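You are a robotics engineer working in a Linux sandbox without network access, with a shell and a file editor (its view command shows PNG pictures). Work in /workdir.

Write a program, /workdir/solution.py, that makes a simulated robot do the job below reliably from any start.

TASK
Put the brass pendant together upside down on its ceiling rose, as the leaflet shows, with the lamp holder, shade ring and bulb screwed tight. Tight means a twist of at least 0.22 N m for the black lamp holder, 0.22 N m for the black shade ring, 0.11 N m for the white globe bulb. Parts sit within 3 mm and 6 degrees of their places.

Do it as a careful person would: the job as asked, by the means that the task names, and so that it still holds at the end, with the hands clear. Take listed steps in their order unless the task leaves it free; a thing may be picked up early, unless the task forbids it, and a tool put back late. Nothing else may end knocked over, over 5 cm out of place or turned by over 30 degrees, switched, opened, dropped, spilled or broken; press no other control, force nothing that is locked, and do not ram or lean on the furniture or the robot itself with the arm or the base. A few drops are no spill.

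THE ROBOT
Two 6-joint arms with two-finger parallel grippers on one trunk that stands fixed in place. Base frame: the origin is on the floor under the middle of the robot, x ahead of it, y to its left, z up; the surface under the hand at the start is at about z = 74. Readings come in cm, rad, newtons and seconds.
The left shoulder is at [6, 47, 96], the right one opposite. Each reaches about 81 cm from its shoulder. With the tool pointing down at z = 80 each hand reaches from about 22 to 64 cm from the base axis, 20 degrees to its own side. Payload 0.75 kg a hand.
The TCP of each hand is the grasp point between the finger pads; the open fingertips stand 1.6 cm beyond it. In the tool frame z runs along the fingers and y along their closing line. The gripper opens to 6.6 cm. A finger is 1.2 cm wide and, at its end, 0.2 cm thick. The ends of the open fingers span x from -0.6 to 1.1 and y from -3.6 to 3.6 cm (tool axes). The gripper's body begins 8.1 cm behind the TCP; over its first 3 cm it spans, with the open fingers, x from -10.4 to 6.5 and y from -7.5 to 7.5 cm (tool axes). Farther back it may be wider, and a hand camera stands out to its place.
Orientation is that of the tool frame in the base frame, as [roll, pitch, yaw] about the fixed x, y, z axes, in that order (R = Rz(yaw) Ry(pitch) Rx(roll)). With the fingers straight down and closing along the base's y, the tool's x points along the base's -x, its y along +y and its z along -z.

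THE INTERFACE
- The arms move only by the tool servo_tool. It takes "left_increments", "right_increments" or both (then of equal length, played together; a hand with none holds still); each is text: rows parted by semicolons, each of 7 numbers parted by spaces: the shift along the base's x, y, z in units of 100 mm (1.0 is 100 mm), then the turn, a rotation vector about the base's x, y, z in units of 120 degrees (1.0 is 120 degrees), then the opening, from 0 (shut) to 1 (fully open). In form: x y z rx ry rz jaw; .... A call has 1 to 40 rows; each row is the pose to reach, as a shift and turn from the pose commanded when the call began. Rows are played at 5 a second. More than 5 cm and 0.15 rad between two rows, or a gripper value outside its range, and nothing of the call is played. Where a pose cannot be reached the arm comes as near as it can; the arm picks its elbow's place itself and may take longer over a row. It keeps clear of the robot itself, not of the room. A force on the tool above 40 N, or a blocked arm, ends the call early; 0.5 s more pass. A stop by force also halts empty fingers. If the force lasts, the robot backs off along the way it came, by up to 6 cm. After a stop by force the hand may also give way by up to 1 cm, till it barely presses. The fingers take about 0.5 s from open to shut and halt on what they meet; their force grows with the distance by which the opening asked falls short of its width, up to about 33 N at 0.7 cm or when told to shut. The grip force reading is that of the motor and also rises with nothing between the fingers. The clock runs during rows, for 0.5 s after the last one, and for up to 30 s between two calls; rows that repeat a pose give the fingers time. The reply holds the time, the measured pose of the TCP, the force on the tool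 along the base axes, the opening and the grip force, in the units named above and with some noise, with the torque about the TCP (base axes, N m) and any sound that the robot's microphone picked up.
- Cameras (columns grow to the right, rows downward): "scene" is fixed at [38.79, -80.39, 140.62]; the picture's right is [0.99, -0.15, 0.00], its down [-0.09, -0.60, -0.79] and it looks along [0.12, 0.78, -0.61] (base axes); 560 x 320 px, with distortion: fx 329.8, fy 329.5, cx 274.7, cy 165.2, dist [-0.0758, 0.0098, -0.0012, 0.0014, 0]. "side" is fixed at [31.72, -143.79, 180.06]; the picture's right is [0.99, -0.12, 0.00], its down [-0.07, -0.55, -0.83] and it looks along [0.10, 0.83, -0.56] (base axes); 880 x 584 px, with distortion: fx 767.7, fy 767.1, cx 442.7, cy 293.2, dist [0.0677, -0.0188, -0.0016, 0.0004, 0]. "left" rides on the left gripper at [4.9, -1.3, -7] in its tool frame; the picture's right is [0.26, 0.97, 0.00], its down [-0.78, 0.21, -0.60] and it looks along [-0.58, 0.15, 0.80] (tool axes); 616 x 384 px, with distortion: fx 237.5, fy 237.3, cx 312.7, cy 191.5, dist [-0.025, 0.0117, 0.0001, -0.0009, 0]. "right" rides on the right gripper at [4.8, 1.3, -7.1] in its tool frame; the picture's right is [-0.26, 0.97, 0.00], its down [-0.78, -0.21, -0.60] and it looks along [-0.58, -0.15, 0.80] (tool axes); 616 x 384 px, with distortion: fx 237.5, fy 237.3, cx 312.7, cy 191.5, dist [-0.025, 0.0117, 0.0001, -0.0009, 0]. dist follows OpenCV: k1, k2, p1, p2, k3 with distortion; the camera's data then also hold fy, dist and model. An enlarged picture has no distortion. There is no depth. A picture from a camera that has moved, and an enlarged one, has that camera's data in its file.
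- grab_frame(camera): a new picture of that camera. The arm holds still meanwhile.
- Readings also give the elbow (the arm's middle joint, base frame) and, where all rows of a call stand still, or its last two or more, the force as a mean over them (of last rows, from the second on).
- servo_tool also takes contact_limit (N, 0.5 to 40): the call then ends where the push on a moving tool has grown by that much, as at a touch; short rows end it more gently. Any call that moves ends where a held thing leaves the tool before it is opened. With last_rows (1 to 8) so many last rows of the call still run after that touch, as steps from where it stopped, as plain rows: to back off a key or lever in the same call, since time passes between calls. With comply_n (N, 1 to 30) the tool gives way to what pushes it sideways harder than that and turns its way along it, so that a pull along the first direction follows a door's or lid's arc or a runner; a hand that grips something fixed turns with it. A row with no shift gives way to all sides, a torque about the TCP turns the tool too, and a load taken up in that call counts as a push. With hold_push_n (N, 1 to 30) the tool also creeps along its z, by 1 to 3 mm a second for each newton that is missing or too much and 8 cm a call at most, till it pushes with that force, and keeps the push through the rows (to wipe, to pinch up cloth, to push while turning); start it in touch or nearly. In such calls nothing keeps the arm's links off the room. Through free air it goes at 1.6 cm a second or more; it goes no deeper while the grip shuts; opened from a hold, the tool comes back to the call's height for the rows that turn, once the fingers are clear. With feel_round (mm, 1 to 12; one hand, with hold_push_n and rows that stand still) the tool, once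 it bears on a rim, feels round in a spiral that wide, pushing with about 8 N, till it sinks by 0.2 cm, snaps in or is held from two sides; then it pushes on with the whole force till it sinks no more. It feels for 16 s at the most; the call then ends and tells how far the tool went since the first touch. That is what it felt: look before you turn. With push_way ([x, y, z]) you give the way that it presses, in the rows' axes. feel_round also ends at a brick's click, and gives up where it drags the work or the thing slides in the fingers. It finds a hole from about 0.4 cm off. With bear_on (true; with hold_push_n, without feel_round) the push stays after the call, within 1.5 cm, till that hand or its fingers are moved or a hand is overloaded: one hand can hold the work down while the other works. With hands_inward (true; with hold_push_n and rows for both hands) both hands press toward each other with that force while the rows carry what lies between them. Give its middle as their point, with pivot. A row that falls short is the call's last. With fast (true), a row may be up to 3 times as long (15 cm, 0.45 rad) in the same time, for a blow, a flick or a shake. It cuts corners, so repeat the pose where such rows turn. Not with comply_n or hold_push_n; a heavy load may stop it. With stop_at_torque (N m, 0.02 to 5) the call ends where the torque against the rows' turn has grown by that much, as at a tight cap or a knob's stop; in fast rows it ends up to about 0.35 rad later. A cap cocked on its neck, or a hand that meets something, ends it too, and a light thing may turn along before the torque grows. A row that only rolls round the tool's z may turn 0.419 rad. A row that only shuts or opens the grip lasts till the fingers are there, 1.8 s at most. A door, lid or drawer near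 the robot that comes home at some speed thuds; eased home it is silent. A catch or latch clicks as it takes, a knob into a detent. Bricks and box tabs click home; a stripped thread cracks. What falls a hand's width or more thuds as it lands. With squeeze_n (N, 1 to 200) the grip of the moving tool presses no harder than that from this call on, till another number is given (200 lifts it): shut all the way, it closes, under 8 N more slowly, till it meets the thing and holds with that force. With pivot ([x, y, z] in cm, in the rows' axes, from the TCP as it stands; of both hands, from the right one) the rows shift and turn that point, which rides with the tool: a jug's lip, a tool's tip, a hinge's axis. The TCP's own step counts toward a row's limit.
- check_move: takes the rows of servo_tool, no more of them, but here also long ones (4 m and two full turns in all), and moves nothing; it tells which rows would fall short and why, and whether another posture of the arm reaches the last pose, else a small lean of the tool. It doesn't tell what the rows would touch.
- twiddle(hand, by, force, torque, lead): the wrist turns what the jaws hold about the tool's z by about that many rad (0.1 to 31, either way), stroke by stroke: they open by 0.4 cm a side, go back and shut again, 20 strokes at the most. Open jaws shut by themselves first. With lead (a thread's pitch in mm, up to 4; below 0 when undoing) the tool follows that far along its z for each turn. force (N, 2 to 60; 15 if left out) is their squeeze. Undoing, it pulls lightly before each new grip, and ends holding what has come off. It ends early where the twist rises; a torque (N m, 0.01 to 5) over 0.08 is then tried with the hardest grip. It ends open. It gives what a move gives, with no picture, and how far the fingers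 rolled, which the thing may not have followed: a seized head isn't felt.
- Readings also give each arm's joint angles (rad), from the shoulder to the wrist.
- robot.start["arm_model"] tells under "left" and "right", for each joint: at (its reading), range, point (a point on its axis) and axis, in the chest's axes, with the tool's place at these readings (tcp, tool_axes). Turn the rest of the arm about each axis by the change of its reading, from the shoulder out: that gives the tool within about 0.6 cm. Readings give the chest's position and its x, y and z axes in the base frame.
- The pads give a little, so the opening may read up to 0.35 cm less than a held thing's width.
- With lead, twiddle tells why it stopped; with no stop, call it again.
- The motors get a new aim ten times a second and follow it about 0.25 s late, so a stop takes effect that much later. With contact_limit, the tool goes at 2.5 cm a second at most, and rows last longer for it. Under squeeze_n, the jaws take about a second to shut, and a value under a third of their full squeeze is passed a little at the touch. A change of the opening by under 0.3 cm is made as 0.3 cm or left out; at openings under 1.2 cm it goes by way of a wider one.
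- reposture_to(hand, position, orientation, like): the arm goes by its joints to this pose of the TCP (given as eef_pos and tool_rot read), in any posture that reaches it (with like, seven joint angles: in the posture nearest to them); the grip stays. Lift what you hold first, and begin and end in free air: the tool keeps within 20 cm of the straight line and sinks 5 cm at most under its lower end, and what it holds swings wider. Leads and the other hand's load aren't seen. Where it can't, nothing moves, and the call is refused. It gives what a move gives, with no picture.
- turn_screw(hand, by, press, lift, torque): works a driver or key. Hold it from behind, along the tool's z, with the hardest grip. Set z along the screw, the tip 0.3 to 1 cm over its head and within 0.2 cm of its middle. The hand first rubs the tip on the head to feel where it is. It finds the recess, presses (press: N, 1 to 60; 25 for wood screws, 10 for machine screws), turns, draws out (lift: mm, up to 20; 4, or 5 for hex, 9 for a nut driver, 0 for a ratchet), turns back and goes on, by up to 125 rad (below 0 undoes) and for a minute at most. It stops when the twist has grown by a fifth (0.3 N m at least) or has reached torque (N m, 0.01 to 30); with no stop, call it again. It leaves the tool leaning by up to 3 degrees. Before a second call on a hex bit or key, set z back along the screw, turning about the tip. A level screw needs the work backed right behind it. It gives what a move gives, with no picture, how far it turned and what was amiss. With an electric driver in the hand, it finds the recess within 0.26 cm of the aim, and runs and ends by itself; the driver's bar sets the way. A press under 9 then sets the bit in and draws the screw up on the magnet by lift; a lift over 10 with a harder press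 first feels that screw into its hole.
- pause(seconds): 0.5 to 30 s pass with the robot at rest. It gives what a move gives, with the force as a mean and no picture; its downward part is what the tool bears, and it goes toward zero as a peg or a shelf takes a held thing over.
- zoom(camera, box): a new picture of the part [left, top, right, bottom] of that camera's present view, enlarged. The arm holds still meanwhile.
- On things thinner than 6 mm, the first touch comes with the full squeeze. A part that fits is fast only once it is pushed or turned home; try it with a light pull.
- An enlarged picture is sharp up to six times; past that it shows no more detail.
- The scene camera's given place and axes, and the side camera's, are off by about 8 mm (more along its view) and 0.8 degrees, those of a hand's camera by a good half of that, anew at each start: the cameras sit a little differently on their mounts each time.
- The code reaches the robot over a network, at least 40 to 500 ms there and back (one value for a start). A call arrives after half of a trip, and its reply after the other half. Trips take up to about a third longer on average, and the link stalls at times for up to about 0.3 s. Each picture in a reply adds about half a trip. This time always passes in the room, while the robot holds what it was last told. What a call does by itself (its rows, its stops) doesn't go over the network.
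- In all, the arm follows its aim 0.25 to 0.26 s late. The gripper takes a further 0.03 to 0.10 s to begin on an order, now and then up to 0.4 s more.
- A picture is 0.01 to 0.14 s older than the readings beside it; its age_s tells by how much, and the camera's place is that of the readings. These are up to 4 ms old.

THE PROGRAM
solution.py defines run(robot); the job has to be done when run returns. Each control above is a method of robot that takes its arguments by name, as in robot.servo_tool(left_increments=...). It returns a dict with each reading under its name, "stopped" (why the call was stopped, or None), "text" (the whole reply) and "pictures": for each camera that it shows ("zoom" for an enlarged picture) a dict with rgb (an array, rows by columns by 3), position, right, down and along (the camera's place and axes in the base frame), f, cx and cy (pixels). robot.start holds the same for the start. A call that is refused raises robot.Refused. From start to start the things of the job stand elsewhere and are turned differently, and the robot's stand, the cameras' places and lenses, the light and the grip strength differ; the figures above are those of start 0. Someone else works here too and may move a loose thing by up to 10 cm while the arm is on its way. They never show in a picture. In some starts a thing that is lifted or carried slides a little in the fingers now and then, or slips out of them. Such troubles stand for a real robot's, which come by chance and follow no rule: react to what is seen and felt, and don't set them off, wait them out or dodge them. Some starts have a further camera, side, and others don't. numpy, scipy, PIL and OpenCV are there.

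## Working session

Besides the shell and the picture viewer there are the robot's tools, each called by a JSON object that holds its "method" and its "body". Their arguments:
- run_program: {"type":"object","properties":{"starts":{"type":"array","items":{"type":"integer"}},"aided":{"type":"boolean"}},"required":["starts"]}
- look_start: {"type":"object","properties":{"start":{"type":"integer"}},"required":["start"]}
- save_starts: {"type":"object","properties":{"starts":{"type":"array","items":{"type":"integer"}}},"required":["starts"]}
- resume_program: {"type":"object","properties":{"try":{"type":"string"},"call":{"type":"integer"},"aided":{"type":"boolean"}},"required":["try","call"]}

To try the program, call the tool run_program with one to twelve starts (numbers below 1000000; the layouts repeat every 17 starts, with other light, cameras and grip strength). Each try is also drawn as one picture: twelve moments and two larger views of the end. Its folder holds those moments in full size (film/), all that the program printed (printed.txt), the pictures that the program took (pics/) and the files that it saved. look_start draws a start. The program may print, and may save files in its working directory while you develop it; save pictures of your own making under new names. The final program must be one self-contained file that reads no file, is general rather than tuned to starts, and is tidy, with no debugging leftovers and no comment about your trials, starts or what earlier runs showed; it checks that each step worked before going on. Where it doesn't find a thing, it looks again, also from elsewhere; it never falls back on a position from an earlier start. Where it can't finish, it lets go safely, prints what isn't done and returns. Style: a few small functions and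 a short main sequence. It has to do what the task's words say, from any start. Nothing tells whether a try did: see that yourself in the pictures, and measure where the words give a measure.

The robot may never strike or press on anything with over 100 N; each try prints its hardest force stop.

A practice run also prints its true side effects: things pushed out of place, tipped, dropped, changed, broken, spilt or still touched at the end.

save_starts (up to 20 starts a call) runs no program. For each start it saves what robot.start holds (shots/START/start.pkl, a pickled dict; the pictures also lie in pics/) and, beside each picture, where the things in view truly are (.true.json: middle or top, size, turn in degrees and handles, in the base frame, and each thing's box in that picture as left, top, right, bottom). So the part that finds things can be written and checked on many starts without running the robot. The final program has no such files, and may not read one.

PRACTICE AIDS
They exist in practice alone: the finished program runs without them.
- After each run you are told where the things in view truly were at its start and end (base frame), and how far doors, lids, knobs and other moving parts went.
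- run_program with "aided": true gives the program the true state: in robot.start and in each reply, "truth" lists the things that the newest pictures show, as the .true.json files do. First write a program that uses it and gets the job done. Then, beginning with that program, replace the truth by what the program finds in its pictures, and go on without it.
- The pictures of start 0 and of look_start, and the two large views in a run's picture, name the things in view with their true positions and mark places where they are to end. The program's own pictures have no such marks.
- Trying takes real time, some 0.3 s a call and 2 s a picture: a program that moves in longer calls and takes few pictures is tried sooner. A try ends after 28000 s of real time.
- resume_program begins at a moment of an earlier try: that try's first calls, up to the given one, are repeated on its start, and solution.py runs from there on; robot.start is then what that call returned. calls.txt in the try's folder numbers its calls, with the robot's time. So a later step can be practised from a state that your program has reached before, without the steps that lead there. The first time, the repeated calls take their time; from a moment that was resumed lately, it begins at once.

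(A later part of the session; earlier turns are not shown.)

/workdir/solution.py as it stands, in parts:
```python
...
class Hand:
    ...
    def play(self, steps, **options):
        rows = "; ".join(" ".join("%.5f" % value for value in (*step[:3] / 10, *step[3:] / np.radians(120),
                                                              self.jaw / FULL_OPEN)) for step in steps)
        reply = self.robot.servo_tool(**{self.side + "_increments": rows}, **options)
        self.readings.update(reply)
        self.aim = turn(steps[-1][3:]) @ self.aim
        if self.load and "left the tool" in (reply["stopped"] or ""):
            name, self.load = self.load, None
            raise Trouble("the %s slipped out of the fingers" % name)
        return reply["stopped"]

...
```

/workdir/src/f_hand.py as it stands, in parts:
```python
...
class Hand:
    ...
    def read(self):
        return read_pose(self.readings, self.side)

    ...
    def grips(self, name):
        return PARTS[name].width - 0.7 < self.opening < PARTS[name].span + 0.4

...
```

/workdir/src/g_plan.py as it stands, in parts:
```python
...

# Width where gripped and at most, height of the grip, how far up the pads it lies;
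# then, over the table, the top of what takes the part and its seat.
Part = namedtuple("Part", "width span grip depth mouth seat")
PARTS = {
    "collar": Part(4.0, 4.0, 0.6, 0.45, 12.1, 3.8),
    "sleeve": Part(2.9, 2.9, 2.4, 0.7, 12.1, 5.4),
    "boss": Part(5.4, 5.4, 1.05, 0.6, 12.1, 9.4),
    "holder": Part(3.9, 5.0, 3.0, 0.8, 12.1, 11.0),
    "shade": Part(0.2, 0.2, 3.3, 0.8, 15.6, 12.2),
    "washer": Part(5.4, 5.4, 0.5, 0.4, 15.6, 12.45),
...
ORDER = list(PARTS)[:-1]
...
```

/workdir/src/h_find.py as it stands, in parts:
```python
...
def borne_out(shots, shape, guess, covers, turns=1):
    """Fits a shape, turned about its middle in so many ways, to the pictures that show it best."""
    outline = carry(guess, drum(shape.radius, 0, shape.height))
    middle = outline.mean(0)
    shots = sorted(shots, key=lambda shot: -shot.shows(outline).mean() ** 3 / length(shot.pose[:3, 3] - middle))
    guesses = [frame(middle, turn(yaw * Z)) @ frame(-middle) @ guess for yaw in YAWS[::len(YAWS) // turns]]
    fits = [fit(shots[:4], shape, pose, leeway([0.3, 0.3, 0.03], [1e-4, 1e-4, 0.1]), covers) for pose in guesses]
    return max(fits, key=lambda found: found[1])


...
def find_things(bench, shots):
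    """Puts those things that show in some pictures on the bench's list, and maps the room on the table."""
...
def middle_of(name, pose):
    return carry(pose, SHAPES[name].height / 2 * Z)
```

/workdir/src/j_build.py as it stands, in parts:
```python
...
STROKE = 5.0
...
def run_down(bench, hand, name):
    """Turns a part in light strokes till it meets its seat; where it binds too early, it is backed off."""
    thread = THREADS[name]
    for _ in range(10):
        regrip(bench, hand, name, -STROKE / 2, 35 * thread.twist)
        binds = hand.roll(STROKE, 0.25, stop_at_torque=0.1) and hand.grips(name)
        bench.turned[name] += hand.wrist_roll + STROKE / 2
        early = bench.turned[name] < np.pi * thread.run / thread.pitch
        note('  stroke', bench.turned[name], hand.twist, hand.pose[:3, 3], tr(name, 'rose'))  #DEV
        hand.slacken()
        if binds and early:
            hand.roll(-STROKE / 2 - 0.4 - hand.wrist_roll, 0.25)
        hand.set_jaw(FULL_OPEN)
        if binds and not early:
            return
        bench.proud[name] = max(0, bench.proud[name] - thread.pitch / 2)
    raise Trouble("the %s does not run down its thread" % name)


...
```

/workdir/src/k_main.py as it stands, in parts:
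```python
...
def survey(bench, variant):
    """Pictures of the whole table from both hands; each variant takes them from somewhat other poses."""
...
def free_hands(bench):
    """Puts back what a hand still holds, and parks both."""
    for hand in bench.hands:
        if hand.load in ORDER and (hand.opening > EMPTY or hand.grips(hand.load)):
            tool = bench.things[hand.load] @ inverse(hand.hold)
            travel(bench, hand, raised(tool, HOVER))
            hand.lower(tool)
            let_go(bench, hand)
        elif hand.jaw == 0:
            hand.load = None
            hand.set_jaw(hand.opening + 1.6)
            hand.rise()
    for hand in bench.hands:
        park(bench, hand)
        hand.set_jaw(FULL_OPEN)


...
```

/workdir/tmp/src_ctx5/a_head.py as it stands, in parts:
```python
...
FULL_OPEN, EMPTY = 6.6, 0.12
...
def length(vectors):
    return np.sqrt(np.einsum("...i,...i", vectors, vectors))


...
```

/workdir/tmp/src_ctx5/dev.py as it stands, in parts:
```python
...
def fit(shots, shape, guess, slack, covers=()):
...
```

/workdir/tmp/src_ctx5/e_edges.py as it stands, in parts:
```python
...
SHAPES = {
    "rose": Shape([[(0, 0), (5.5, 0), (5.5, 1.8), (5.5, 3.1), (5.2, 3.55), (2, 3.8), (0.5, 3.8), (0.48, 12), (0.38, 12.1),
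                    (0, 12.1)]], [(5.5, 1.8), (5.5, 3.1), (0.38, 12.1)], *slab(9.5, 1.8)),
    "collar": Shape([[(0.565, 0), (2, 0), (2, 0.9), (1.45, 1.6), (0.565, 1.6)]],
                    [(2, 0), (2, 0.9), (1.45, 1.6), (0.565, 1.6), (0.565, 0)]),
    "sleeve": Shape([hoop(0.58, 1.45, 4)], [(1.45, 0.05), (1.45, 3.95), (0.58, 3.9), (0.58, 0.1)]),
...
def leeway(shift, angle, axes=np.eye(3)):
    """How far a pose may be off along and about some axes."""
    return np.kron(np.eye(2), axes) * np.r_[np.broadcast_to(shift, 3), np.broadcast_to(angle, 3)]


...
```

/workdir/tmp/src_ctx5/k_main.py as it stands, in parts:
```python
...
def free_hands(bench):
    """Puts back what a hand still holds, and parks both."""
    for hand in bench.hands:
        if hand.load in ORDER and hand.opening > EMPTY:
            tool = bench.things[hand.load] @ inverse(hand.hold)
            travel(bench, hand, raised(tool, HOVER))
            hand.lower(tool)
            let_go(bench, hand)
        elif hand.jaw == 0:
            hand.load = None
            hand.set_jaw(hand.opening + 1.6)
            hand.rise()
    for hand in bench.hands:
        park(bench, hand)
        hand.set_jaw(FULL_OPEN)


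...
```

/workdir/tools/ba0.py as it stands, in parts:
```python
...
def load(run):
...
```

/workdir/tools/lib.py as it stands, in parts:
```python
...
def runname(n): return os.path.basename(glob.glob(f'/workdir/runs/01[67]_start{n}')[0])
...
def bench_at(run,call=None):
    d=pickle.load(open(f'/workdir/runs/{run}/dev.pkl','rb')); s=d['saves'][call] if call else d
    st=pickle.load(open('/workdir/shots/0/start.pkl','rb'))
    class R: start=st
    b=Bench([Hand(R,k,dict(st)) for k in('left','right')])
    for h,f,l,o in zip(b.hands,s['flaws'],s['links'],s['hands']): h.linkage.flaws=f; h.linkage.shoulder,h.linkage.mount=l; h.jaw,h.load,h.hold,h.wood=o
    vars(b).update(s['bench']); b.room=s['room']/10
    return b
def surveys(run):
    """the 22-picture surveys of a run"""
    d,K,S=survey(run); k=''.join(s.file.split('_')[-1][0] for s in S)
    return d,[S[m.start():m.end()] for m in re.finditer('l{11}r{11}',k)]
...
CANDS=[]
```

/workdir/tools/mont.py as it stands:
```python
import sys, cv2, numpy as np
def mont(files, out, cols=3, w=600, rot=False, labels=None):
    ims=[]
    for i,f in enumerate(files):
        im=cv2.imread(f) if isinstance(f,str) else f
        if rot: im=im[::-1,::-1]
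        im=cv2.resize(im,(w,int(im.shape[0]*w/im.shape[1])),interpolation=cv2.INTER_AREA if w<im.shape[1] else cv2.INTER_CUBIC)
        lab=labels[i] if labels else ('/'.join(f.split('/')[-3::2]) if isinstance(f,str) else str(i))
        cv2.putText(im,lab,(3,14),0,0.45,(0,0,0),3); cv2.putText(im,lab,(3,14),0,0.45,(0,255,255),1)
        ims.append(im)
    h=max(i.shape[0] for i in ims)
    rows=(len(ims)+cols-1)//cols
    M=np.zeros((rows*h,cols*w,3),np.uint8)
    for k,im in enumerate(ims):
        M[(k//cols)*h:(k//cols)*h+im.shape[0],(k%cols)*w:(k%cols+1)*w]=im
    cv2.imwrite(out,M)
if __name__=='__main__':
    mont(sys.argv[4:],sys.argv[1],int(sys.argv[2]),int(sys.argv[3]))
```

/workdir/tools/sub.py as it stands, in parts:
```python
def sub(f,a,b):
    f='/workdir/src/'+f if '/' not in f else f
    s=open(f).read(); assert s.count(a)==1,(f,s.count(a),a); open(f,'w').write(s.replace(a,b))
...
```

{"method": "run_program", "body": {"starts": [62,63,64,65,66,67,68,69,70,71,72,73], "aided": true}}

```text
start 62: the program ran to its end; ended at 1521 s after 811 calls; force stops 0; side effects: none; picture: runs/027_start62/film.png
truly, at the start (base frame, cm): pendant ceiling rose middle [43.5, 0.7, 80.0], turned -87.0 degrees; small brass collar middle [59.2, 10.9, 74.8], turned -119.0 degrees; walnut sleeve middle [65.3, 31.5, 76.0], turned 139.0 degrees; wide brass boss middle [26.9, 27.3, 74.8], turned 102.0 degrees; brass dome shade middle [49.3, -39.1, 76.1], turned 23.0 degrees; red heat washer middle [47.7, -15.4, 74.4], turned -65.0 degrees; black lamp holder middle [50.7, 16.5, 76.3], turned -133.0 degrees; black shade ring middle [33.7, -22.7, 74.6], turned -117.0 degrees; white globe bulb middle [60.5, 23.7, 76.0], turned 51.0 degrees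; bulb block middle [47.0, 31.0, 75.0], turned -90.0 degrees
truly, at the end (base frame, cm): pendant ceiling rose middle [30.8, -3.7, 80.0], turned -91.0 degrees; small brass collar middle [30.8, -3.6, 78.6], turned -118.0 degrees; walnut sleeve middle [30.8, -3.6, 81.4], turned 97.0 degrees; wide brass boss middle [30.8, -3.6, 84.2], turned -138.0 degrees; brass dome shade middle [30.9, -3.7, 88.3], turned 44.0 degrees; red heat washer middle [30.9, -3.6, 86.9], turned -56.0 degrees; black lamp holder middle [30.8, -3.7, 87.3], turned -176.0 degrees; black shade ring middle [30.8, -3.7, 87.9], turned -96.0 degrees; white globe bulb middle [30.8, -3.7, 91.4], turned 131.0 degrees; bulb block middle [47.0, 31.0, 75.0], turned -90.0 degrees
Setback: the sleeve has been moved
Setback: the shade does not sit in the fingers as it should
Setback: the shade does not sit in the fingers as it should
The pendant is built and screwed tight.

start 63: the program ran to its end; ended at 1203 s after 800 calls; force stops 0; side effects: none; picture: runs/027_start63/film.png
truly, at the start (base frame, cm): pendant ceiling rose middle [39.1, -4.7, 80.0], turned 171.0 degrees; small brass collar middle [28.6, 27.0, 74.8], turned 157.0 degrees; walnut sleeve middle [48.7, 34.6, 76.0], turned 56.0 degrees; wide brass boss middle [50.8, 24.5, 74.8], turned -69.0 degrees; brass dome shade middle [32.4, -41.9, 76.1], turned -102.0 degrees; red heat washer middle [24.4, -23.7, 74.4], turned -82.0 degrees; black lamp holder middle [38.1, 12.1, 76.3], turned 4.0 degrees; black shade ring middle [48.6, -25.2, 74.6], turned 145.0 degrees; white globe bulb middle [22.0, 12.9, 76.0], turned 158.0 degrees; bulb block middle [42.0, 26.0, 75.0], turned -90.0 degrees; pendant leaflet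 middle [67.4, 2.9, 87.3], turned -87.0 degrees
truly, at the end (base frame, cm): pendant ceiling rose middle [37.6, -6.8, 80.0], turned 165.0 degrees; small brass collar middle [37.6, -6.8, 78.6], turned -105.0 degrees; walnut sleeve middle [37.6, -6.8, 81.4], turned 44.0 degrees; wide brass boss middle [37.6, -6.8, 84.2], turned -131.0 degrees; brass dome shade middle [37.6, -6.8, 88.3], turned -23.0 degrees; red heat washer middle [37.6, -6.8, 86.9], turned -60.0 degrees; black lamp holder middle [37.6, -6.8, 87.3], turned -54.0 degrees; black shade ring middle [37.6, -6.8, 87.9], turned 49.0 degrees; white globe bulb middle [37.6, -6.8, 91.4], turned 47.0 degrees; bulb block middle [42.0, 26.0, 75.0], turned -90.0 degrees
Setback: the rose is not where it was
Setback: the holder does not sit on the stem
Setback: the ring is not where it should be
The pendant is built and screwed tight.

start 64: the program ran to its end; ended at 1280 s after 725 calls; force stops 0; side effects: none; picture: runs/027_start64/film.png
truly, at the start (base frame, cm): pendant ceiling rose middle [39.2, -18.1, 80.0], turned 2.0 degrees; small brass collar middle [51.3, 0.9, 74.8], turned -25.0 degrees; walnut sleeve middle [58.7, 16.9, 76.0], turned 125.0 degrees; wide brass boss middle [33.8, 10.0, 74.8], turned 21.0 degrees; brass dome shade middle [47.4, -43.8, 76.1], turned 109.0 degrees; red heat washer middle [31.4, -34.1, 74.4], turned -79.0 degrees; black lamp holder middle [39.6, -1.5, 76.3], turned -83.0 degrees; black shade ring middle [25.9, -44.0, 74.6], turned -107.0 degrees; white globe bulb middle [49.6, 25.2, 76.0], turned 108.0 degrees; bulb block middle [47.0, 16.0, 75.0], turned -90.0 degrees; pendant leaflet middle [73.3, -24.6, 87.3], turned -96.0 degrees
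truly, at the end (base frame, cm): pendant ceiling rose middle [39.2, -18.0, 80.0], turned 0.0 degrees; small brass collar middle [39.3, -18.0, 78.6], turned -27.0 degrees; walnut sleeve middle [39.2, -18.0, 81.4], turned 79.0 degrees; wide brass boss middle [39.2, -18.0, 84.2], turned 6.0 degrees; brass dome shade middle [39.2, -18.0, 88.3], turned 116.0 degrees; red heat washer middle [39.1, -18.0, 86.9], turned -166.0 degrees; black lamp holder middle [39.2, -18.0, 87.3], turned -148.0 degrees; black shade ring middle [39.2, -18.0, 87.9], turned -132.0 degrees; white globe bulb middle [39.2, -18.0, 91.4], turned 65.0 degrees
Setback: the ring is not where it should be
The pendant is built and screwed tight.

start 65: the program ran to its end; ended at 1089 s after 710 calls; force stops 0; side effects: none; picture: runs/027_start65/film.png
truly, at the start (base frame, cm): pendant ceiling rose middle [51.6, -1.8, 80.0], turned -90.0 degrees; small brass collar middle [36.4, 22.6, 74.8], turned 45.0 degrees; walnut sleeve middle [36.7, 5.7, 76.0], turned 66.0 degrees; wide brass boss middle [54.9, 43.0, 74.8], turned 58.0 degrees; brass dome shade middle [55.6, -27.5, 76.1], turned 167.0 degrees; red heat washer middle [38.3, -19.8, 74.4], turned -88.0 degrees; black lamp holder middle [43.9, 25.2, 76.3], turned -164.0 degrees; black shade ring middle [35.0, -28.6, 74.6], turned -112.0 degrees; white globe bulb middle [32.9, 11.8, 76.0], turned -179.0 degrees; bulb block middle [52.0, 31.0, 75.0], turned -90.0 degrees
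truly, at the end (base frame, cm): pendant ceiling rose middle [34.3, -5.1, 80.0], turned -96.0 degrees; small brass collar middle [34.3, -5.1, 78.6], turned 11.0 degrees; walnut sleeve middle [34.3, -5.1, 81.4], turned 134.0 degrees; wide brass boss middle [34.3, -5.2, 84.2], turned 1.0 degrees; brass dome shade middle [34.2, -5.1, 88.3], turned -161.0 degrees; red heat washer middle [34.3, -5.1, 86.9], turned -57.0 degrees; black lamp holder middle [34.3, -5.1, 87.3], turned -48.0 degrees; black shade ring middle [34.3, -5.1, 87.9], turned -164.0 degrees; white globe bulb middle [34.3, -5.1, 91.4], turned 62.0 degrees; bulb block middle [52.0, 31.0, 75.0], turned -90.0 degrees
Setback: the holder does not sit on the stem
The pendant is built and screwed tight.

start 66: the program ran to its end; ended at 961 s after 628 calls; force stops 0; side effects: none; picture: runs/027_start66/film.png
truly, at the start (base frame, cm): pendant ceiling rose middle [37.8, -2.5, 80.0], turned 3.0 degrees; small brass collar middle [21.1, 13.6, 74.8], turned 34.0 degrees; walnut sleeve middle [54.9, 7.0, 76.0], turned -177.0 degrees; wide brass boss middle [29.1, 33.7, 74.8], turned -126.0 degrees; brass dome shade middle [44.7, -34.0, 76.1], turned -122.0 degrees; red heat washer middle [27.6, -28.8, 74.4], turned -112.0 degrees; black lamp holder middle [50.7, 31.2, 76.3], turned -159.0 degrees; black shade ring middle [25.4, -39.3, 74.6], turned -83.0 degrees; white globe bulb middle [52.6, -6.3, 76.0], turned 167.0 degrees; bulb block middle [42.0, 26.0, 75.0], turned -90.0 degrees; pendant leaflet middle [70.2, -3.1, 87.3], turned -95.0 degrees
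truly, at the end (base frame, cm): pendant ceiling rose middle [35.4, -5.5, 80.0], turned 3.0 degrees; small brass collar middle [35.4, -5.4, 78.6], turned 140.0 degrees; walnut sleeve middle [35.4, -5.5, 81.4], turned 157.0 degrees; wide brass boss middle [35.4, -5.6, 84.2], turned -11.0 degrees; brass dome shade middle [35.3, -5.4, 88.3], turned -149.0 degrees; red heat washer middle [35.3, -5.5, 86.9], turned -122.0 degrees; black lamp holder middle [35.4, -5.5, 87.3], turned 141.0 degrees; black shade ring middle [35.4, -5.5, 87.9], turned 144.0 degrees; white globe bulb middle [35.4, -5.5, 91.4], turned -91.0 degrees; bulb block middle [42.0, 26.0, 75.0], turned -90.0 degrees
The pendant is built and screwed tight.

start 67: the program ran to its end; ended at 1170 s after 745 calls; force stops 0; side effects: none; picture: runs/027_start67/film.png
truly, at the start (base frame, cm): pendant ceiling rose middle [51.8, -3.3, 80.0], turned -87.0 degrees; small brass collar middle [44.9, 13.9, 74.8], turned -7.0 degrees; walnut sleeve middle [43.7, 33.2, 76.0], turned 24.0 degrees; wide brass boss middle [35.3, 8.3, 74.8], turned 144.0 degrees; brass dome shade middle [54.6, -23.4, 76.1], turned -90.0 degrees; red heat washer middle [32.1, -11.3, 74.4], turned -128.0 degrees; black lamp holder middle [52.1, 13.4, 76.3], turned -17.0 degrees; black shade ring middle [32.8, -28.6, 74.6], turned -64.0 degrees; white globe bulb middle [63.6, 23.2, 76.0], turned 42.0 degrees; bulb block middle [52.0, 26.0, 75.0], turned -90.0 degrees
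truly, at the end (base frame, cm): pendant ceiling rose middle [35.5, -6.0, 80.0], turned -94.0 degrees; small brass collar middle [35.5, -6.1, 78.6], turned -25.0 degrees; walnut sleeve middle [35.5, -6.0, 81.4], turned 138.0 degrees; wide brass boss middle [35.4, -6.0, 84.2], turned 124.0 degrees; brass dome shade middle [35.5, -6.1, 88.3], turned -65.0 degrees; red heat washer middle [35.5, -6.1, 86.9], turned -135.0 degrees; black lamp holder middle [35.5, -6.0, 87.3], turned -49.0 degrees; black shade ring middle [35.5, -6.0, 87.9], turned -130.0 degrees; white globe bulb middle [35.5, -6.0, 91.4], turned 133.0 degrees; bulb block middle [52.0, 26.0, 75.0], turned -90.0 degrees
Setback: the rose is not where it was
The pendant is built and screwed tight.

start 68: the program ran to its end; ended at 1354 s after 834 calls; force stops 0; side effects: none; picture: runs/027_start68/film.png
truly, at the start (base frame, cm): pendant ceiling rose middle [49.1, -4.7, 80.0], turned -102.0 degrees; small brass collar middle [43.0, 29.5, 74.8], turned -169.0 degrees; walnut sleeve middle [53.5, 38.1, 76.0], turned 104.0 degrees; wide brass boss middle [30.4, 1.9, 74.8], turned -114.0 degrees; brass dome shade middle [54.3, -35.0, 76.1], turned -168.0 degrees; red heat washer middle [33.2, -22.5, 74.4], turned -59.0 degrees; black lamp holder middle [45.4, 12.5, 76.3], turned -36.0 degrees; black shade ring middle [35.1, -31.6, 74.6], turned -104.0 degrees; white globe bulb middle [36.1, 19.0, 76.0], turned 86.0 degrees; bulb block middle [52.0, 26.0, 75.0], turned -90.0 degrees
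truly, at the end (base frame, cm): pendant ceiling rose middle [44.6, -13.8, 80.0], turned -108.0 degrees; small brass collar middle [44.6, -13.8, 78.6], turned 82.0 degrees; walnut sleeve middle [44.5, -13.9, 81.4], turned 26.0 degrees; wide brass boss middle [44.6, -13.8, 84.2], turned -148.0 degrees; brass dome shade middle [44.6, -13.8, 88.3], turned -175.0 degrees; red heat washer middle [44.5, -13.9, 86.9], turned -74.0 degrees; black lamp holder middle [44.6, -13.8, 87.3], turned -22.0 degrees; black shade ring middle [44.6, -13.8, 87.9], turned -131.0 degrees; white globe bulb middle [44.6, -13.8, 91.4], turned 180.0 degrees; bulb block middle [52.0, 26.0, 75.0], turned -90.0 degrees
Setback: the rose is not where it was
Setback: the shade does not sit in the fingers as it should
The pendant is built and screwed tight.

start 69: the program ran to its end; ended at 1346 s after 740 calls; force stops 0; side effects: none; picture: runs/027_start69/film.png
truly, at the start (base frame, cm): pendant ceiling rose middle [40.5, -13.4, 80.0], turned -124.0 degrees; small brass collar middle [40.0, 24.6, 74.8], turned 105.0 degrees; walnut sleeve middle [40.9, 7.5, 76.0], turned 5.0 degrees; wide brass boss middle [27.0, 12.5, 74.8], turned -171.0 degrees; brass dome shade middle [53.4, -41.9, 76.1], turned -107.0 degrees; red heat washer middle [36.7, -34.2, 74.4], turned 60.0 degrees; black lamp holder middle [38.6, 15.3, 76.3], turned -44.0 degrees; black shade ring middle [34.6, -45.1, 74.6], turned 94.0 degrees; white globe bulb middle [58.3, 30.0, 76.0], turned 61.0 degrees; pendant leaflet middle [69.0, -4.6, 87.3], turned -89.0 degrees; bulb block middle [54.2, 22.7, 75.0], turned -73.0 degrees
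truly, at the end (base frame, cm): pendant ceiling rose middle [40.4, -13.8, 80.0], turned -127.0 degrees; small brass collar middle [40.5, -13.8, 78.6], turned 174.0 degrees; walnut sleeve middle [40.4, -13.8, 81.4], turned -15.0 degrees; wide brass boss middle [40.4, -13.8, 84.2], turned 138.0 degrees; brass dome shade middle [40.4, -13.6, 88.3], turned -74.0 degrees; red heat washer middle [40.4, -13.8, 86.9], turned 76.0 degrees; black lamp holder middle [40.4, -13.8, 87.3], turned -169.0 degrees; black shade ring middle [40.4, -13.8, 87.9], turned 128.0 degrees; white globe bulb middle [40.4, -13.8, 91.4], turned 71.0 degrees; bulb block middle [54.2, 22.7, 75.0], turned -73.0 degrees
Setback: the washer does not sit in the fingers as it should
The pendant is built and screwed tight.

start 70: the program ran to its end; ended at 946 s after 694 calls; force stops 0; side effects: none; picture: runs/027_start70/film.png
truly, at the start (base frame, cm): pendant ceiling rose middle [50.2, -21.4, 80.0], turned -178.0 degrees; small brass collar middle [41.4, -1.9, 74.8], turned -153.0 degrees; walnut sleeve middle [61.2, 15.7, 76.0], turned 124.0 degrees; wide brass boss middle [61.8, 0.6, 74.8], turned -96.0 degrees; brass dome shade middle [51.1, -49.3, 76.1], turned 81.0 degrees; red heat washer middle [34.5, -31.7, 74.4], turned -105.0 degrees; black lamp holder middle [34.1, -16.6, 76.3], turned -78.0 degrees; black shade ring middle [36.4, -46.8, 74.6], turned -70.0 degrees; white globe bulb middle [38.9, 20.6, 76.0], turned 85.0 degrees; bulb block middle [52.0, 16.0, 75.0], turned -90.0 degrees
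truly, at the end (base frame, cm): pendant ceiling rose middle [50.1, -21.6, 80.0], turned -179.0 degrees; small brass collar middle [50.0, -21.6, 78.6], turned 175.0 degrees; walnut sleeve middle [50.0, -21.6, 81.4], turned 63.0 degrees; wide brass boss middle [50.1, -21.6, 84.2], turned 142.0 degrees; brass dome shade middle [50.1, -21.5, 88.3], turned 146.0 degrees; red heat washer middle [50.0, -21.6, 86.9], turned -71.0 degrees; black lamp holder middle [50.1, -21.6, 87.3], turned -105.0 degrees; black shade ring middle [50.1, -21.6, 87.9], turned -154.0 degrees; white globe bulb middle [50.1, -21.6, 91.4], turned -117.0 degrees
The pendant is built and screwed tight.

start 71: the program ran to its end; ended at 1068 s after 762 calls; force stops 0; side effects: none; picture: runs/027_start71/film.png
truly, at the start (base frame, cm): pendant ceiling rose middle [48.2, -14.6, 80.0], turned -88.0 degrees; small brass collar middle [59.5, 7.6, 74.8], turned -21.0 degrees; walnut sleeve middle [33.6, 1.2, 76.0], turned -39.0 degrees; wide brass boss middle [31.8, 10.2, 74.8], turned -140.0 degrees; brass dome shade middle [64.6, -39.6, 76.1], turned -176.0 degrees; red heat washer middle [46.1, -37.1, 74.4], turned -111.0 degrees; black lamp holder middle [45.5, 5.5, 76.3], turned -126.0 degrees; black shade ring middle [33.5, -40.7, 74.6], turned 166.0 degrees; white globe bulb middle [45.7, 24.5, 76.0], turned 47.0 degrees; bulb block middle [52.0, 16.0, 75.0], turned -90.0 degrees
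truly, at the end (base frame, cm): pendant ceiling rose middle [46.1, -16.1, 80.0], turned -89.0 degrees; small brass collar middle [46.0, -16.1, 78.6], turned -93.0 degrees; walnut sleeve middle [46.1, -16.0, 81.4], turned -55.0 degrees; wide brass boss middle [46.0, -16.2, 84.2], turned -170.0 degrees; brass dome shade middle [46.0, -16.1, 88.3], turned -164.0 degrees; red heat washer middle [46.1, -16.2, 86.9], turned -55.0 degrees; black lamp holder middle [46.1, -16.1, 87.3], turned -164.0 degrees; black shade ring middle [46.1, -16.1, 87.9], turned 114.0 degrees; white globe bulb middle [46.1, -16.1, 91.4], turned 162.0 degrees
Setback: the fingers do not hold the washer
The pendant is built and screwed tight.

start 72: the program ran to its end; ended at 1208 s after 784 calls; force stops 0; side effects: none; picture: runs/027_start72/film.png
truly, at the start (base frame, cm): pendant ceiling rose middle [50.0, -17.2, 80.0], turned 89.0 degrees; small brass collar middle [63.1, 13.5, 74.8], turned -59.0 degrees; walnut sleeve middle [38.4, 1.4, 76.0], turned 156.0 degrees; wide brass boss middle [38.4, 18.8, 74.8], turned -169.0 degrees; brass dome shade middle [54.7, -49.4, 76.1], turned 116.0 degrees; red heat washer middle [29.6, -21.8, 74.4], turned -177.0 degrees; black lamp holder middle [50.3, 2.7, 76.3], turned 43.0 degrees; black shade ring middle [35.0, -53.4, 74.6], turned -179.0 degrees; white globe bulb middle [49.8, 23.6, 76.0], turned -63.0 degrees; bulb block middle [52.0, 16.0, 75.0], turned -90.0 degrees
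truly, at the end (base frame, cm): pendant ceiling rose middle [49.9, -17.3, 80.0], turned 89.0 degrees; small brass collar middle [49.8, -17.4, 78.6], turned -98.0 degrees; walnut sleeve middle [49.9, -17.3, 81.4], turned 141.0 degrees; wide brass boss middle [49.8, -17.3, 84.2], turned 163.0 degrees; brass dome shade middle [49.7, -17.3, 88.3], turned 171.0 degrees; red heat washer middle [49.8, -17.3, 86.9], turned 177.0 degrees; black lamp holder middle [49.9, -17.3, 87.3], turned 12.0 degrees; black shade ring middle [49.9, -17.3, 87.9], turned 130.0 degrees; white globe bulb middle [49.9, -17.3, 91.4], turned -136.0 degrees
Setback: the shade slipped out of the fingers
The pendant is built and screwed tight.

start 73: the program ran to its end; ended at 1051 s after 679 calls; force stops 0; side effects: none; picture: runs/027_start73/film.png
truly, at the start (base frame, cm): pendant ceiling rose middle [47.6, -0.4, 80.0], turned -80.0 degrees; small brass collar middle [55.0, 16.1, 74.8], turned -51.0 degrees; walnut sleeve middle [59.9, 22.8, 76.0], turned 176.0 degrees; wide brass boss middle [37.9, 28.8, 74.8], turned 160.0 degrees; brass dome shade middle [49.3, -31.6, 76.1], turned -160.0 degrees; red heat washer middle [29.7, -15.4, 74.4], turned -103.0 degrees; black lamp holder middle [40.6, 16.3, 76.3], turned -154.0 degrees; black shade ring middle [32.9, -30.6, 74.6], turned -3.0 degrees; white globe bulb middle [27.7, 9.4, 76.0], turned -23.0 degrees; bulb block middle [47.0, 31.0, 75.0], turned -90.0 degrees
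truly, at the end (base frame, cm): pendant ceiling rose middle [40.7, -10.1, 80.0], turned -80.0 degrees; small brass collar middle [40.7, -10.1, 78.6], turned -94.0 degrees; walnut sleeve middle [40.7, -10.1, 81.4], turned 143.0 degrees; wide brass boss middle [40.6, -10.1, 84.2], turned 34.0 degrees; brass dome shade middle [40.7, -10.1, 88.3], turned -175.0 degrees; red heat washer middle [40.7, -10.2, 86.9], turned -119.0 degrees; black lamp holder middle [40.7, -10.1, 87.3], turned -85.0 degrees; black shade ring middle [40.7, -10.1, 87.9], turned -47.0 degrees; white globe bulb middle [40.7, -10.1, 91.4], turned 114.0 degrees; bulb block middle [47.0, 31.0, 75.0], turned -90.0 degrees
The pendant is built and screwed tight.
```

```bash
cd /workdir && cp solution.py tmp/sol_027.py; for s in 62 63 64 65 67 68 69 71 72; do echo == $s; grep -B3 TROUBLE runs/027_start$s/log.txt | grep -v "^--\|SAVED\|route" | sed -e "s/{'hand.*}//; s/  */ /g; s/servo_tool//" | cut -c1-135; done
```

```text
== 62
[120 246s] FETCH sleeve 1.296
[120 246s] TAKE sleeve left [65.33 31.52 77.34] z [ 0.2 -0.06 -0.98] x [-0.94 0.29 -0.21]
[124 255s] TROUBLE the sleeve has been moved
[371 726s] vs truth shade [ 0.12 0.25 -0.1 ] tilt 0.0/0
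[379 737s] lower [ 0.1 -0.03 0.11] [-0.01 -0.21 -0.19] [ 2.22 2.01 1.76 1.68 1.15 0.74 0.23 -0.11]
[380 739s] >  right {'squeeze_n': 200} [52.38, -46.51, 77.48] F [-6.9, -1.1, 5.3] M [0.02, -0.1, -0.04] open 0.0 18.8
[383 742s] TROUBLE the shade does not sit in the fingers as it should
[446 870s] vs truth shade [ 0.05 0.17 -0.09] tilt 0.0/0
[454 882s] lower [-0.18 0.02 -0.06] [ 0.03 0.45 -0.01] [2.5 2.16 2. 1.68 1.16 0.43 0.24 0.06]
[455 883s] >  right {'squeeze_n': 200} [51.19, -43.8, 77.51] F [-4.8, 0.6, 4.2] M [-0.03, -0.12, 0.0] open 0.0 18.7
[458 886s] TROUBLE the shade does not sit in the fingers as it should
== 63
[54 90s] track [36.4 -6.6 74. ] []
[54 90s] TAKE rose right [38.86 -4.68 80.2 ] z [ 0. 0. -1.] x [ 0.57 -0.82 -0. ]
[58 128s] TROUBLE the rose is not where it was
[358 573s] > reposture_to right [38.03, -8.45, 89.06] F [-2.9, -3.2, 0.0] M [-0.09, 0.06, -0.01] open 3.43 4.9
[361 576s] seated holder 0.316 0.726 [-0.04 0.4 -0.3 ] 1.154
[361 576s] vs truth holder [-0.12 -0.41 -0.33] tilt 1.2/0
[361 576s] TROUBLE the holder does not sit on the stem
[527 790s] TAKE ring left [75.05 45.34 75.93] z [ 0.51 -0.01 -0.86] x [-0.86 0.01 -0.52]
[532 801s] TROUBLE the ring is not where it should be
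== 64
[416 716s] FETCH ring 0.696
[416 716s] TAKE ring right [ 26.6 -44.4 75.73] z [-0.21 -0.01 -0.98] x [-0.98 -0.06 0.21]
[420 724s] TROUBLE the ring is not where it should be
== 65
[324 517s] > reposture_to right [36.03, -6.38, 88.85] F [-1.5, -2.3, -0.6] M [0.14, -0.06, 0.02] open 2.77 6.6
[327 520s] seated holder 0.229 0.787 [-0.12 0.15 0.29] 0.204
[327 520s] vs truth holder [ 1.07 -0.55 0.27] tilt 0.2/0
[327 520s] TROUBLE the holder does not sit on the stem
== 67
[117 215s] track [35.2 -5.4 74.01] []
[117 215s] TAKE rose right [51.78 -3.64 80.25] z [-0. 0.37 -0.93] x [ 0.01 -0.93 -0.37]
[121 223s] TROUBLE the rose is not where it was
== 68
[84 168s] TAKE rose left [48.79 -4.26 80.16] z [ 0.45 -0.46 -0.77] x [-0.54 0.54 -0.64]
[89 179s] TROUBLE the rose is not where it was
[481 808s] vs truth shade [-0.11 0.48 -0.13] tilt 0.0/0
[489 818s] lower [ 0. 0.08 -0.02] [-0.21 0.18 0.12] [2.64 2.01 1.69 1.45 1.03 0.4 0.3 0.02]
[490 819s] >  right {'squeeze_n': 200} [55.92, -42.89, 77.45] F [-4.8, -0.9, 5.0] M [0.02, -0.14, -0.04] open 0.0 26.1
[493 822s] TROUBLE the shade does not sit in the fingers as it should
== 69
[368 670s] vs truth washer [ 0.1 -0.25 -0.11] tilt 0.0/0
[376 682s] lower [-0.17 -0.08 -0.11] [-0.33 0.29 0.59] [2.34 1.9 1.72 1.33 0.92 0.47 0.15 0.11]
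[377 683s] >  right {'squeeze_n': 200} [37.45, -34.8, 75.62] F [-5.2, -4.6, 11.2] M [-0.32, -0.14, -0.06] open 5.11 29.5
[380 686s] TROUBLE the washer does not sit in the fingers as it should
== 71
[399 550s] vs truth washer [-0.13 -0.08 -0.15] tilt 0.0/0
[406 557s] lower [-0.13 0.06 -0.06] [0.04 0.18 0.18] [2.45 1.75 1.34 1.08 0.67 0.3 0.06]
[407 558s] >  right {'squeeze_n': 200} [46.47, -36.92, 75.7] F [0.2, 0.9, 5.8] M [-0.03, 0.2, 0.02] open 0.0 16.7
[409 561s] TROUBLE the fingers do not hold the washer
== 72
[377 592s] lookout [ 7. -1. 4.] 1.0
[378 595s] >  right {} STOP:stopped in row 4 (right hand): the held thing left the tool; the commanded pose is now the measured one [55
[378 595s] TROUBLE the shade slipped out of the fingers
```

```bash
cd /workdir && R=runs/027_start; python3 tools/mont.py tmp/m.jpg 4 400 ${R}62/fit_0383* ${R}62/fit_0458* ${R}68/fit_0493* ${R}69/fit_0380* ${R}63/fit_0058* ${R}67/fit_0121* ${R}68/fit_0089* ${R}64/fit_0420* ${R}63/fit_0361* ${R}65/fit_0327* ${R}63/fit_0532* ${R}71/fit_0399*; grep -h "vs truth washer\|TAKE washer" ${R}71/log.txt | cut -c1-70| tail -7 | head -5; grep -h "TAKE rose" ${R}6[378]/log.txt | cut -c1-60;  grep -h "TAKE ring" ${R}6[34]/log.txt | cut -c1-60
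```

```text
[399 550s]     vs truth washer [-0.13 -0.08 -0.15] tilt 0.0/0
[460 644s]     vs truth washer [-0.11 -0.09  0.01] tilt 0.0/0
[460 644s] TAKE washer right [ 40.79 -30.64  75.73] z [ 0.08  0.19 -0.
[464 670s]     vs truth washer [-0.14 -0.05 -0.1 ] tilt 0.0/0
[474 679s]     vs truth washer [-0.15 -0.07 -0.13] tilt 1.1/0
[54 90s] TAKE rose right [38.86 -4.68 80.2 ] z [ 0.  0. -1.]
[108 210s] TAKE rose left [44.07 -2.27 80.24] z [ 0.27 -0.26
[117 215s] TAKE rose right [51.78 -3.64 80.25] z [-0.    0.3
[170 312s] TAKE rose left [45.17 -2.97 80.22] z [ 0.2  -0.47
[84 168s] TAKE rose left [48.79 -4.26 80.16] z [ 0.45 -0.46 
[139 272s] TAKE rose right [55.24 -8.81 79.97] z [-0.11  0.5
[527 790s] TAKE ring left [75.05 45.34 75.93] z [ 0.51 -0.01
[584 890s] TAKE ring right [ 48.77 -25.28  75.8 ] z [ 0. -0.
[416 716s] TAKE ring right [ 26.6  -44.4   75.73] z [-0.21 -
[469 824s] TAKE ring right [ 27.95 -49.54  75.73] z [-0.21  
```

View /workdir/tmp/m.jpg

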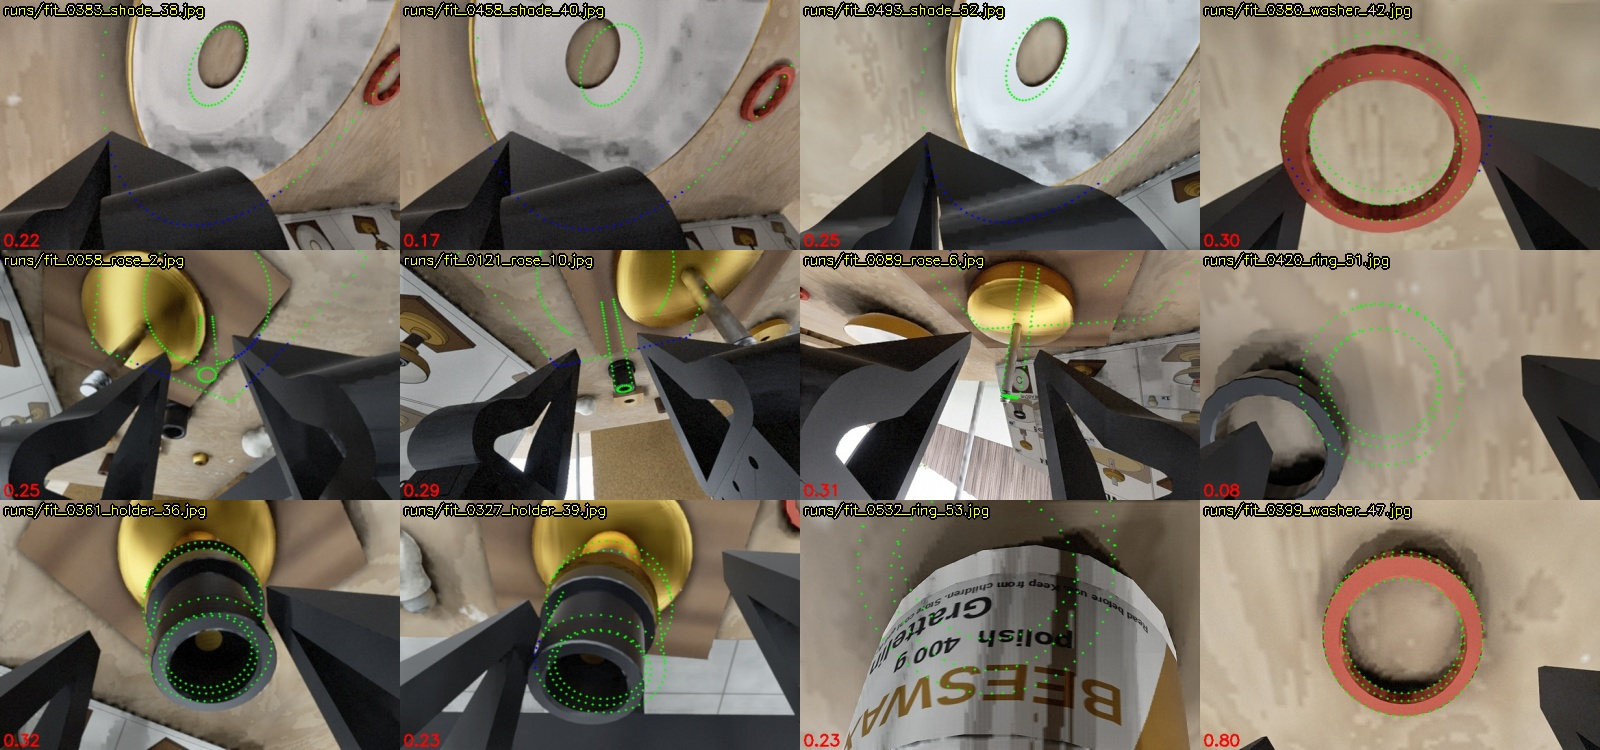

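```bash
cd /workdir; for x in "63 338 361" "65 305 327"; do set -- $x; awk -F'[][ ]' -v a=$2 -v b=$3 '$2>=a && $2<=b' runs/027_start$1/log.txt | grep -v "SAVED\|route\|seated" | sed -e "s/{'hand.*}//; s/  */ /g; s/servo_tool//" | cut -c1-175; echo; done
cat > tmp/t.py <<'E'
exec(open('/workdir/tools/lib.py').read())
run='027_start63'; d,SS=surveys(run); print(len(SS))
for S in SS[:3]:
    b=bench_at(run); b.things={}; b.built=ORDER[:4]*(S is SS[2]); CANDS.clear(); find_things(b,S)
    for c in CANDS:
        if c[0]=='ring': print(c[1],'%.2f %.2f'%c[2:4],c[4][:2,3],end='; ')
    print()
E
python3 tmp/t.py
```

```text
[338 538s] >  right {'stop_at_torque': 0.1} [37.58, -7.87, 89.41] F [-0.6, -0.7, 0.1] M [0.06, 0.03, 0.07] open 3.86 7.7
[338 538s] stroke 19.962 0.07 [37.56 -7.72 89.24] holder [37.6, -7.5, 87.4] yaw -62.0 tilt 0 | rose [37.6, -7.5, 80.0] yaw 168.0 tilt 0
[339 538s] > reposture_to right [37.59, -7.87, 89.41] F [-5.0, -6.6, -1.0] M [0.15, -0.12, -0.02] open 3.86 7.9
[342 543s] vs truth holder [-0.06 -0.27 -0.05] tilt 0.5/0
[346 547s] > reposture_to right [37.52, -7.98, 89.24] F [-3.7, -3.9, -2.1] M [0.13, -0.11, -0.01] open 6.55 0.1
[346 547s] regrip [-0.06 -0.06 0.07] [-0.24 -0.22] 3
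[347 551s] >  right {'squeeze_n': 7.7} [37.63, -7.93, 89.27] F [-2.5, -2.0, -1.3] M [0.08, -0.04, 0.02] open 3.82 7.1
[348 558s] >  right {'stop_at_torque': 0.1} [37.59, -7.9, 89.21] F [1.4, 2.5, -0.9] M [-0.03, -0.04, 0.05] open 3.82 6.4
[348 558s] stroke 24.951 0.05 [37.57 -7.75 89.04] holder [37.6, -7.5, 87.3] yaw 12.0 tilt 0 | rose [37.6, -7.5, 80.0] yaw 168.0 tilt 0
[349 559s] > reposture_to right [37.58, -7.9, 89.21] F [-4.8, -5.6, -0.2] M [0.13, -0.21, -0.02] open 3.82 6.4
[352 564s] vs truth holder [-0.07 -0.28 -0.04] tilt 0.5/0
[355 567s] > reposture_to right [37.63, -7.86, 89.06] F [0.6, 1.2, -1.0] M [-0.12, 0.1, 0.01] open 6.59 0.1
[355 567s] regrip [ 0.05 0.07 -0.03] [0.16 0.31] 2
[356 570s] >  right {'squeeze_n': 7.7} [37.68, -7.93, 89.11] F [-1.1, -2.6, 0.9] M [0.12, -0.14, 0.01] open 3.86 5.5
[357 572s] >  right {'stop_at_torque': 0.1} STOP:stopped in row 7 (right hand): the torque grew by the amount asked; the commanded pose is now the measured one [38.03, -8.44, 
[357 572s] stroke 26.352 -0.06 [38.01 -8.3 88.88] holder [37.6, -7.0, 87.3] yaw -37.0 tilt 0 | rose [37.6, -7.0, 80.0] yaw 166.0 tilt 0
[358 573s] > reposture_to right [38.03, -8.45, 89.06] F [-2.9, -3.2, 0.0] M [-0.09, 0.06, -0.01] open 3.43 4.9
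[361 576s] vs truth holder [-0.12 -0.41 -0.33] tilt 1.2/0
[361 576s] TROUBLE the holder does not sit on the stem

[305 474s] > reposture_to right [35.68, -5.9, 88.99] F [-0.3, -1.1, 0.4] M [-0.04, 0.09, 0.01] open 6.6 0.1
[305 474s] regrip [0.08 0.07 0.08] [0.08 0.01] 0
[306 477s] >  right {'squeeze_n': 7.7} [35.79, -5.9, 89.02] F [-1.2, -3.7, -0.5] M [0.13, -0.18, 0.01] open 3.83 6.9
[307 482s] >  right {'stop_at_torque': 0.1} [35.61, -5.8, 88.97] F [1.5, 2.3, -0.1] M [-0.12, 0.22, 0.04] open 3.83 6.9
[307 482s] stroke 19.992 0.04 [35.59 -5.65 89.07] holder [35.5, -5.8, 87.4] yaw -96.0 tilt 0 | rose [35.5, -5.8, 80.0] yaw -96.0 tilt 0
[308 483s] > reposture_to right [35.61, -5.8, 88.97] F [-0.4, -1.2, 0.1] M [0.0, 0.14, -0.01] open 3.83 6.4
[311 488s] vs truth holder [ 0.07 0.01 -0.12] tilt 0.4/0
[314 491s] > reposture_to right [35.61, -5.99, 88.73] F [-0.1, -1.4, 0.1] M [-0.09, 0.11, -0.05] open 6.6 0.0
[314 491s] regrip [ 0.01 -0.05 -0.1 ] [ 0.13 -0.16] 2
[315 495s] >  right {'squeeze_n': 7.7} [35.6, -5.96, 88.76] F [-2.1, -4.1, -1.2] M [0.14, -0.17, -0.03] open 3.85 6.5
[316 502s] >  right {'stop_at_torque': 0.1} [35.6, -5.96, 88.73] F [-2.0, -0.9, -0.2] M [-0.06, -0.03, 0.17] open 3.85 7.3
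[316 502s] stroke 24.968 0.17 [35.58 -5.81 88.83] holder [35.5, -5.8, 87.3] yaw -21.0 tilt 0 | rose [35.5, -5.8, 80.0] yaw -96.0 tilt 0
[317 503s] > reposture_to right [35.61, -5.96, 88.73] F [-0.6, -1.9, -0.2] M [-0.02, 0.18, 0.01] open 3.85 7.1
[320 508s] vs truth holder [ 0.07 -0.01 -0.1 ] tilt 0.5/0
[321 510s] > reposture_to right [35.66, -5.88, 88.79] F [0.0, -1.5, -0.7] M [-0.04, 0.0, 0.0] open 6.6 0.1
[321 510s] regrip [ 0.05 0.08 -0.04] [0.26 0.19] 0
[322 513s] >  right {'squeeze_n': 7.7} [35.71, -5.91, 88.82] F [-1.0, -1.2, 0.0] M [-0.05, -0.11, 0.01] open 3.83 6.6
[323 516s] >  right {'stop_at_torque': 0.1} STOP:stopped in row 8 (right hand): the held thing left the tool; the commanded pose is now the measured one [36.04, -6.38, 88.85] 
[323 516s] stroke 26.734 0.02 [36.02 -6.23 88.95] holder [35.8, -4.4, 87.3] yaw -40.0 tilt 0 | rose [35.8, -4.4, 80.0] yaw -98.0 tilt 0
[324 517s] > reposture_to right [36.03, -6.38, 88.85] F [-1.5, -2.3, -0.6] M [0.14, -0.06, 0.02] open 2.77 6.6
[327 520s] vs truth holder [ 1.07 -0.55 0.27] tilt 0.2/0
[327 520s] TROUBLE the holder does not sit on the stem

4
0 0.70 0.69 [ 48.53 -25.37]; 0 0.60 0.57 [37.88 11.62]; 90 0.67 0.50 [72.78 46.89]; 90 0.60 0.33 [ 48.04 -25.05]; 90 0.59 0.40 [38.26 11.35]; 
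0 0.70 0.73 [ 48.52 -25.35]; 0 0.66 0.55 [37.77 11.74]; 90 0.62 0.35 [ 47.36 -25.7 ]; 
0 0.69 0.55 [ 47.83 -25.06]; 0 0.25 0.59 [75.43 45.33]; 90 0.63 0.33 [ 50.47 -25.55]; 90 0.62 0.39 [ 46.53 -25.43]; 90 0.59 0.37 [56.46 -5.78]; 
```

```bash
cd /workdir && python3 - <<'E'
import sys; sys.path.insert(0,'tools')
from sub import *
sub('f_hand.py','return PARTS[name].width - 0.7 < self.opening','return max(EMPTY, PARTS[name].width - 0.7) < self.opening')
sub('k_main.py','if hand.load in ORDER and (hand.opening > EMPTY or hand.grips(hand.load)):','if hand.load in ORDER and hand.opening > EMPTY:')
sub('g_plan.py','"shade": Part(0.2, 0.2,','"shade": Part(0.2, 1.6,')
sub('g_plan.py','# Width where gripped and at most, height','# Width where gripped, width that the fingers have to pass, height')
sub('j_build.py','-STROKE / 2, 35 * thread.twist)','-STROKE / 2, 185 * thread.twist / PARTS[name].width)')
sub('h_find.py','''    fits = [fit(shots[:4], shape, pose, leeway([0.3, 0.3, 0.03], [1e-4, 1e-4, 0.1]), covers) for pose in guesses]
''','''    slack = leeway([0.35, 0.35, 0.03], [1e-4, 1e-4, 0.1])
    fits = [fit(shots[lead:4] + shots[:lead], shape, pose, slack, covers) for pose in guesses for lead in (0, 1)]
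''')
E
cat > tools/findstat.py <<'E'
exec(open('/workdir/tools/lib.py').read())
runs=sorted(os.path.basename(r) for r in glob.glob('/workdir/runs/02[01257]_*'))[int(sys.argv[1])::2]
out=[]
for run in runs:
    d,K,S=survey(run,26); k=''.join(s.file.split('_')[-1][0] for s in S); m=re.search('l{11}r{11}',k)
    if not m: continue
    S=S[m.start():m.end()]; n=int(run.split('start')[1]); T=pickle.load(open(f'/workdir/runs/{runname(17+n%17)}/dev.pkl','rb'))['truth']
    b=bench_at(run); b.things={}; b.built=[]; CANDS.clear(); find_things(b,S)
    for c in CANDS:
        if c[0] in T and c[0]!='leaflet': out.append((run,c[0],c[1],float(c[2]),float(c[3]),float(length(middle_of(c[0],c[4])-T[c[0]]['centre'])),c[4] is b.things.get(c[0]),middle_of(c[0],c[4]),min(length(middle_of(c[0],c[4])[:2]-t['centre'][:2]) for t in T.values())))
    if set(SHAPES)-set(b.things): print(run,set(SHAPES)-set(b.things))
pickle.dump(out,open(f'/workdir/tmp/fs{sys.argv[1]}.pkl','wb'))
E
(OMP_NUM_THREADS=1 timeout 570 python3 tools/findstat.py 0 & OMP_NUM_THREADS=1 timeout 570 python3 tools/findstat.py 1; wait)
```

```text
(no output)
```

```bash
cd /workdir; ls -la tmp/fs*.pkl; cat > tmp/t.py <<'E'
import pickle,numpy as np
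O=pickle.load(open('/workdir/tmp/fs0.pkl','rb'))+pickle.load(open('/workdir/tmp/fs1.pkl','rb'))
for n in sorted({o[1] for o in O}):
    G=[o for o in O if o[1]==n and o[6]]; B=[o for o in O if o[1]==n and o[8]>4]; M=[o for o in O if o[1]==n and o[8]<=4 and o[5]>3]
    f=lambda L:' '.join('%.2f/%.2f'%o[3:5] for o in sorted(L,key=lambda o:-o[4])[:2])
    print(n,len(G),'score>=%.2f agree>=%.2f sure>=%.2f err<=%.2f'%(min(o[3] for o in G),min(o[4] for o in G),min(o[3]**.5*o[4] for o in G),max(o[5] for o in G)),'leans',{o[2] for o in G},'| phantom',f(B),'| mixup',f(M))
E
python3 tmp/t.py
```

```text
-rw-r--r-- 1 agent agent 31642 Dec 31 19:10 tmp/fs0.pkl
-rw-r--r-- 1 agent agent 30167 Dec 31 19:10 tmp/fs1.pkl
block 29 score>=0.55 agree>=0.76 sure>=0.58 err<=0.45 leans {0} | phantom  | mixup 
boss 29 score>=0.70 agree>=0.70 sure>=0.67 err<=0.44 leans {0} | phantom  | mixup 
bulb 29 score>=0.81 agree>=0.80 sure>=0.72 err<=0.41 leans {78} | phantom  | mixup 
collar 29 score>=0.63 agree>=0.68 sure>=0.57 err<=0.42 leans {0} | phantom  | mixup 0.62/0.47 0.71/0.45
holder 29 score>=0.65 agree>=0.71 sure>=0.61 err<=0.46 leans {0} | phantom  | mixup 0.70/0.52 0.70/0.48
ring 29 score>=0.70 agree>=0.68 sure>=0.58 err<=0.48 leans {0} | phantom 0.67/0.50 0.74/0.50 | mixup 0.60/0.57 0.59/0.46
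rose 29 score>=0.53 agree>=0.75 sure>=0.57 err<=0.35 leans {0} | phantom  | mixup 
shade 29 score>=0.54 agree>=0.85 sure>=0.64 err<=0.45 leans {0} | phantom  | mixup 
sleeve 29 score>=0.67 agree>=0.79 sure>=0.68 err<=0.39 leans {0} | phantom  | mixup 
washer 29 score>=0.59 agree>=0.78 sure>=0.64 err<=0.40 leans {0} | phantom  | mixup 
```

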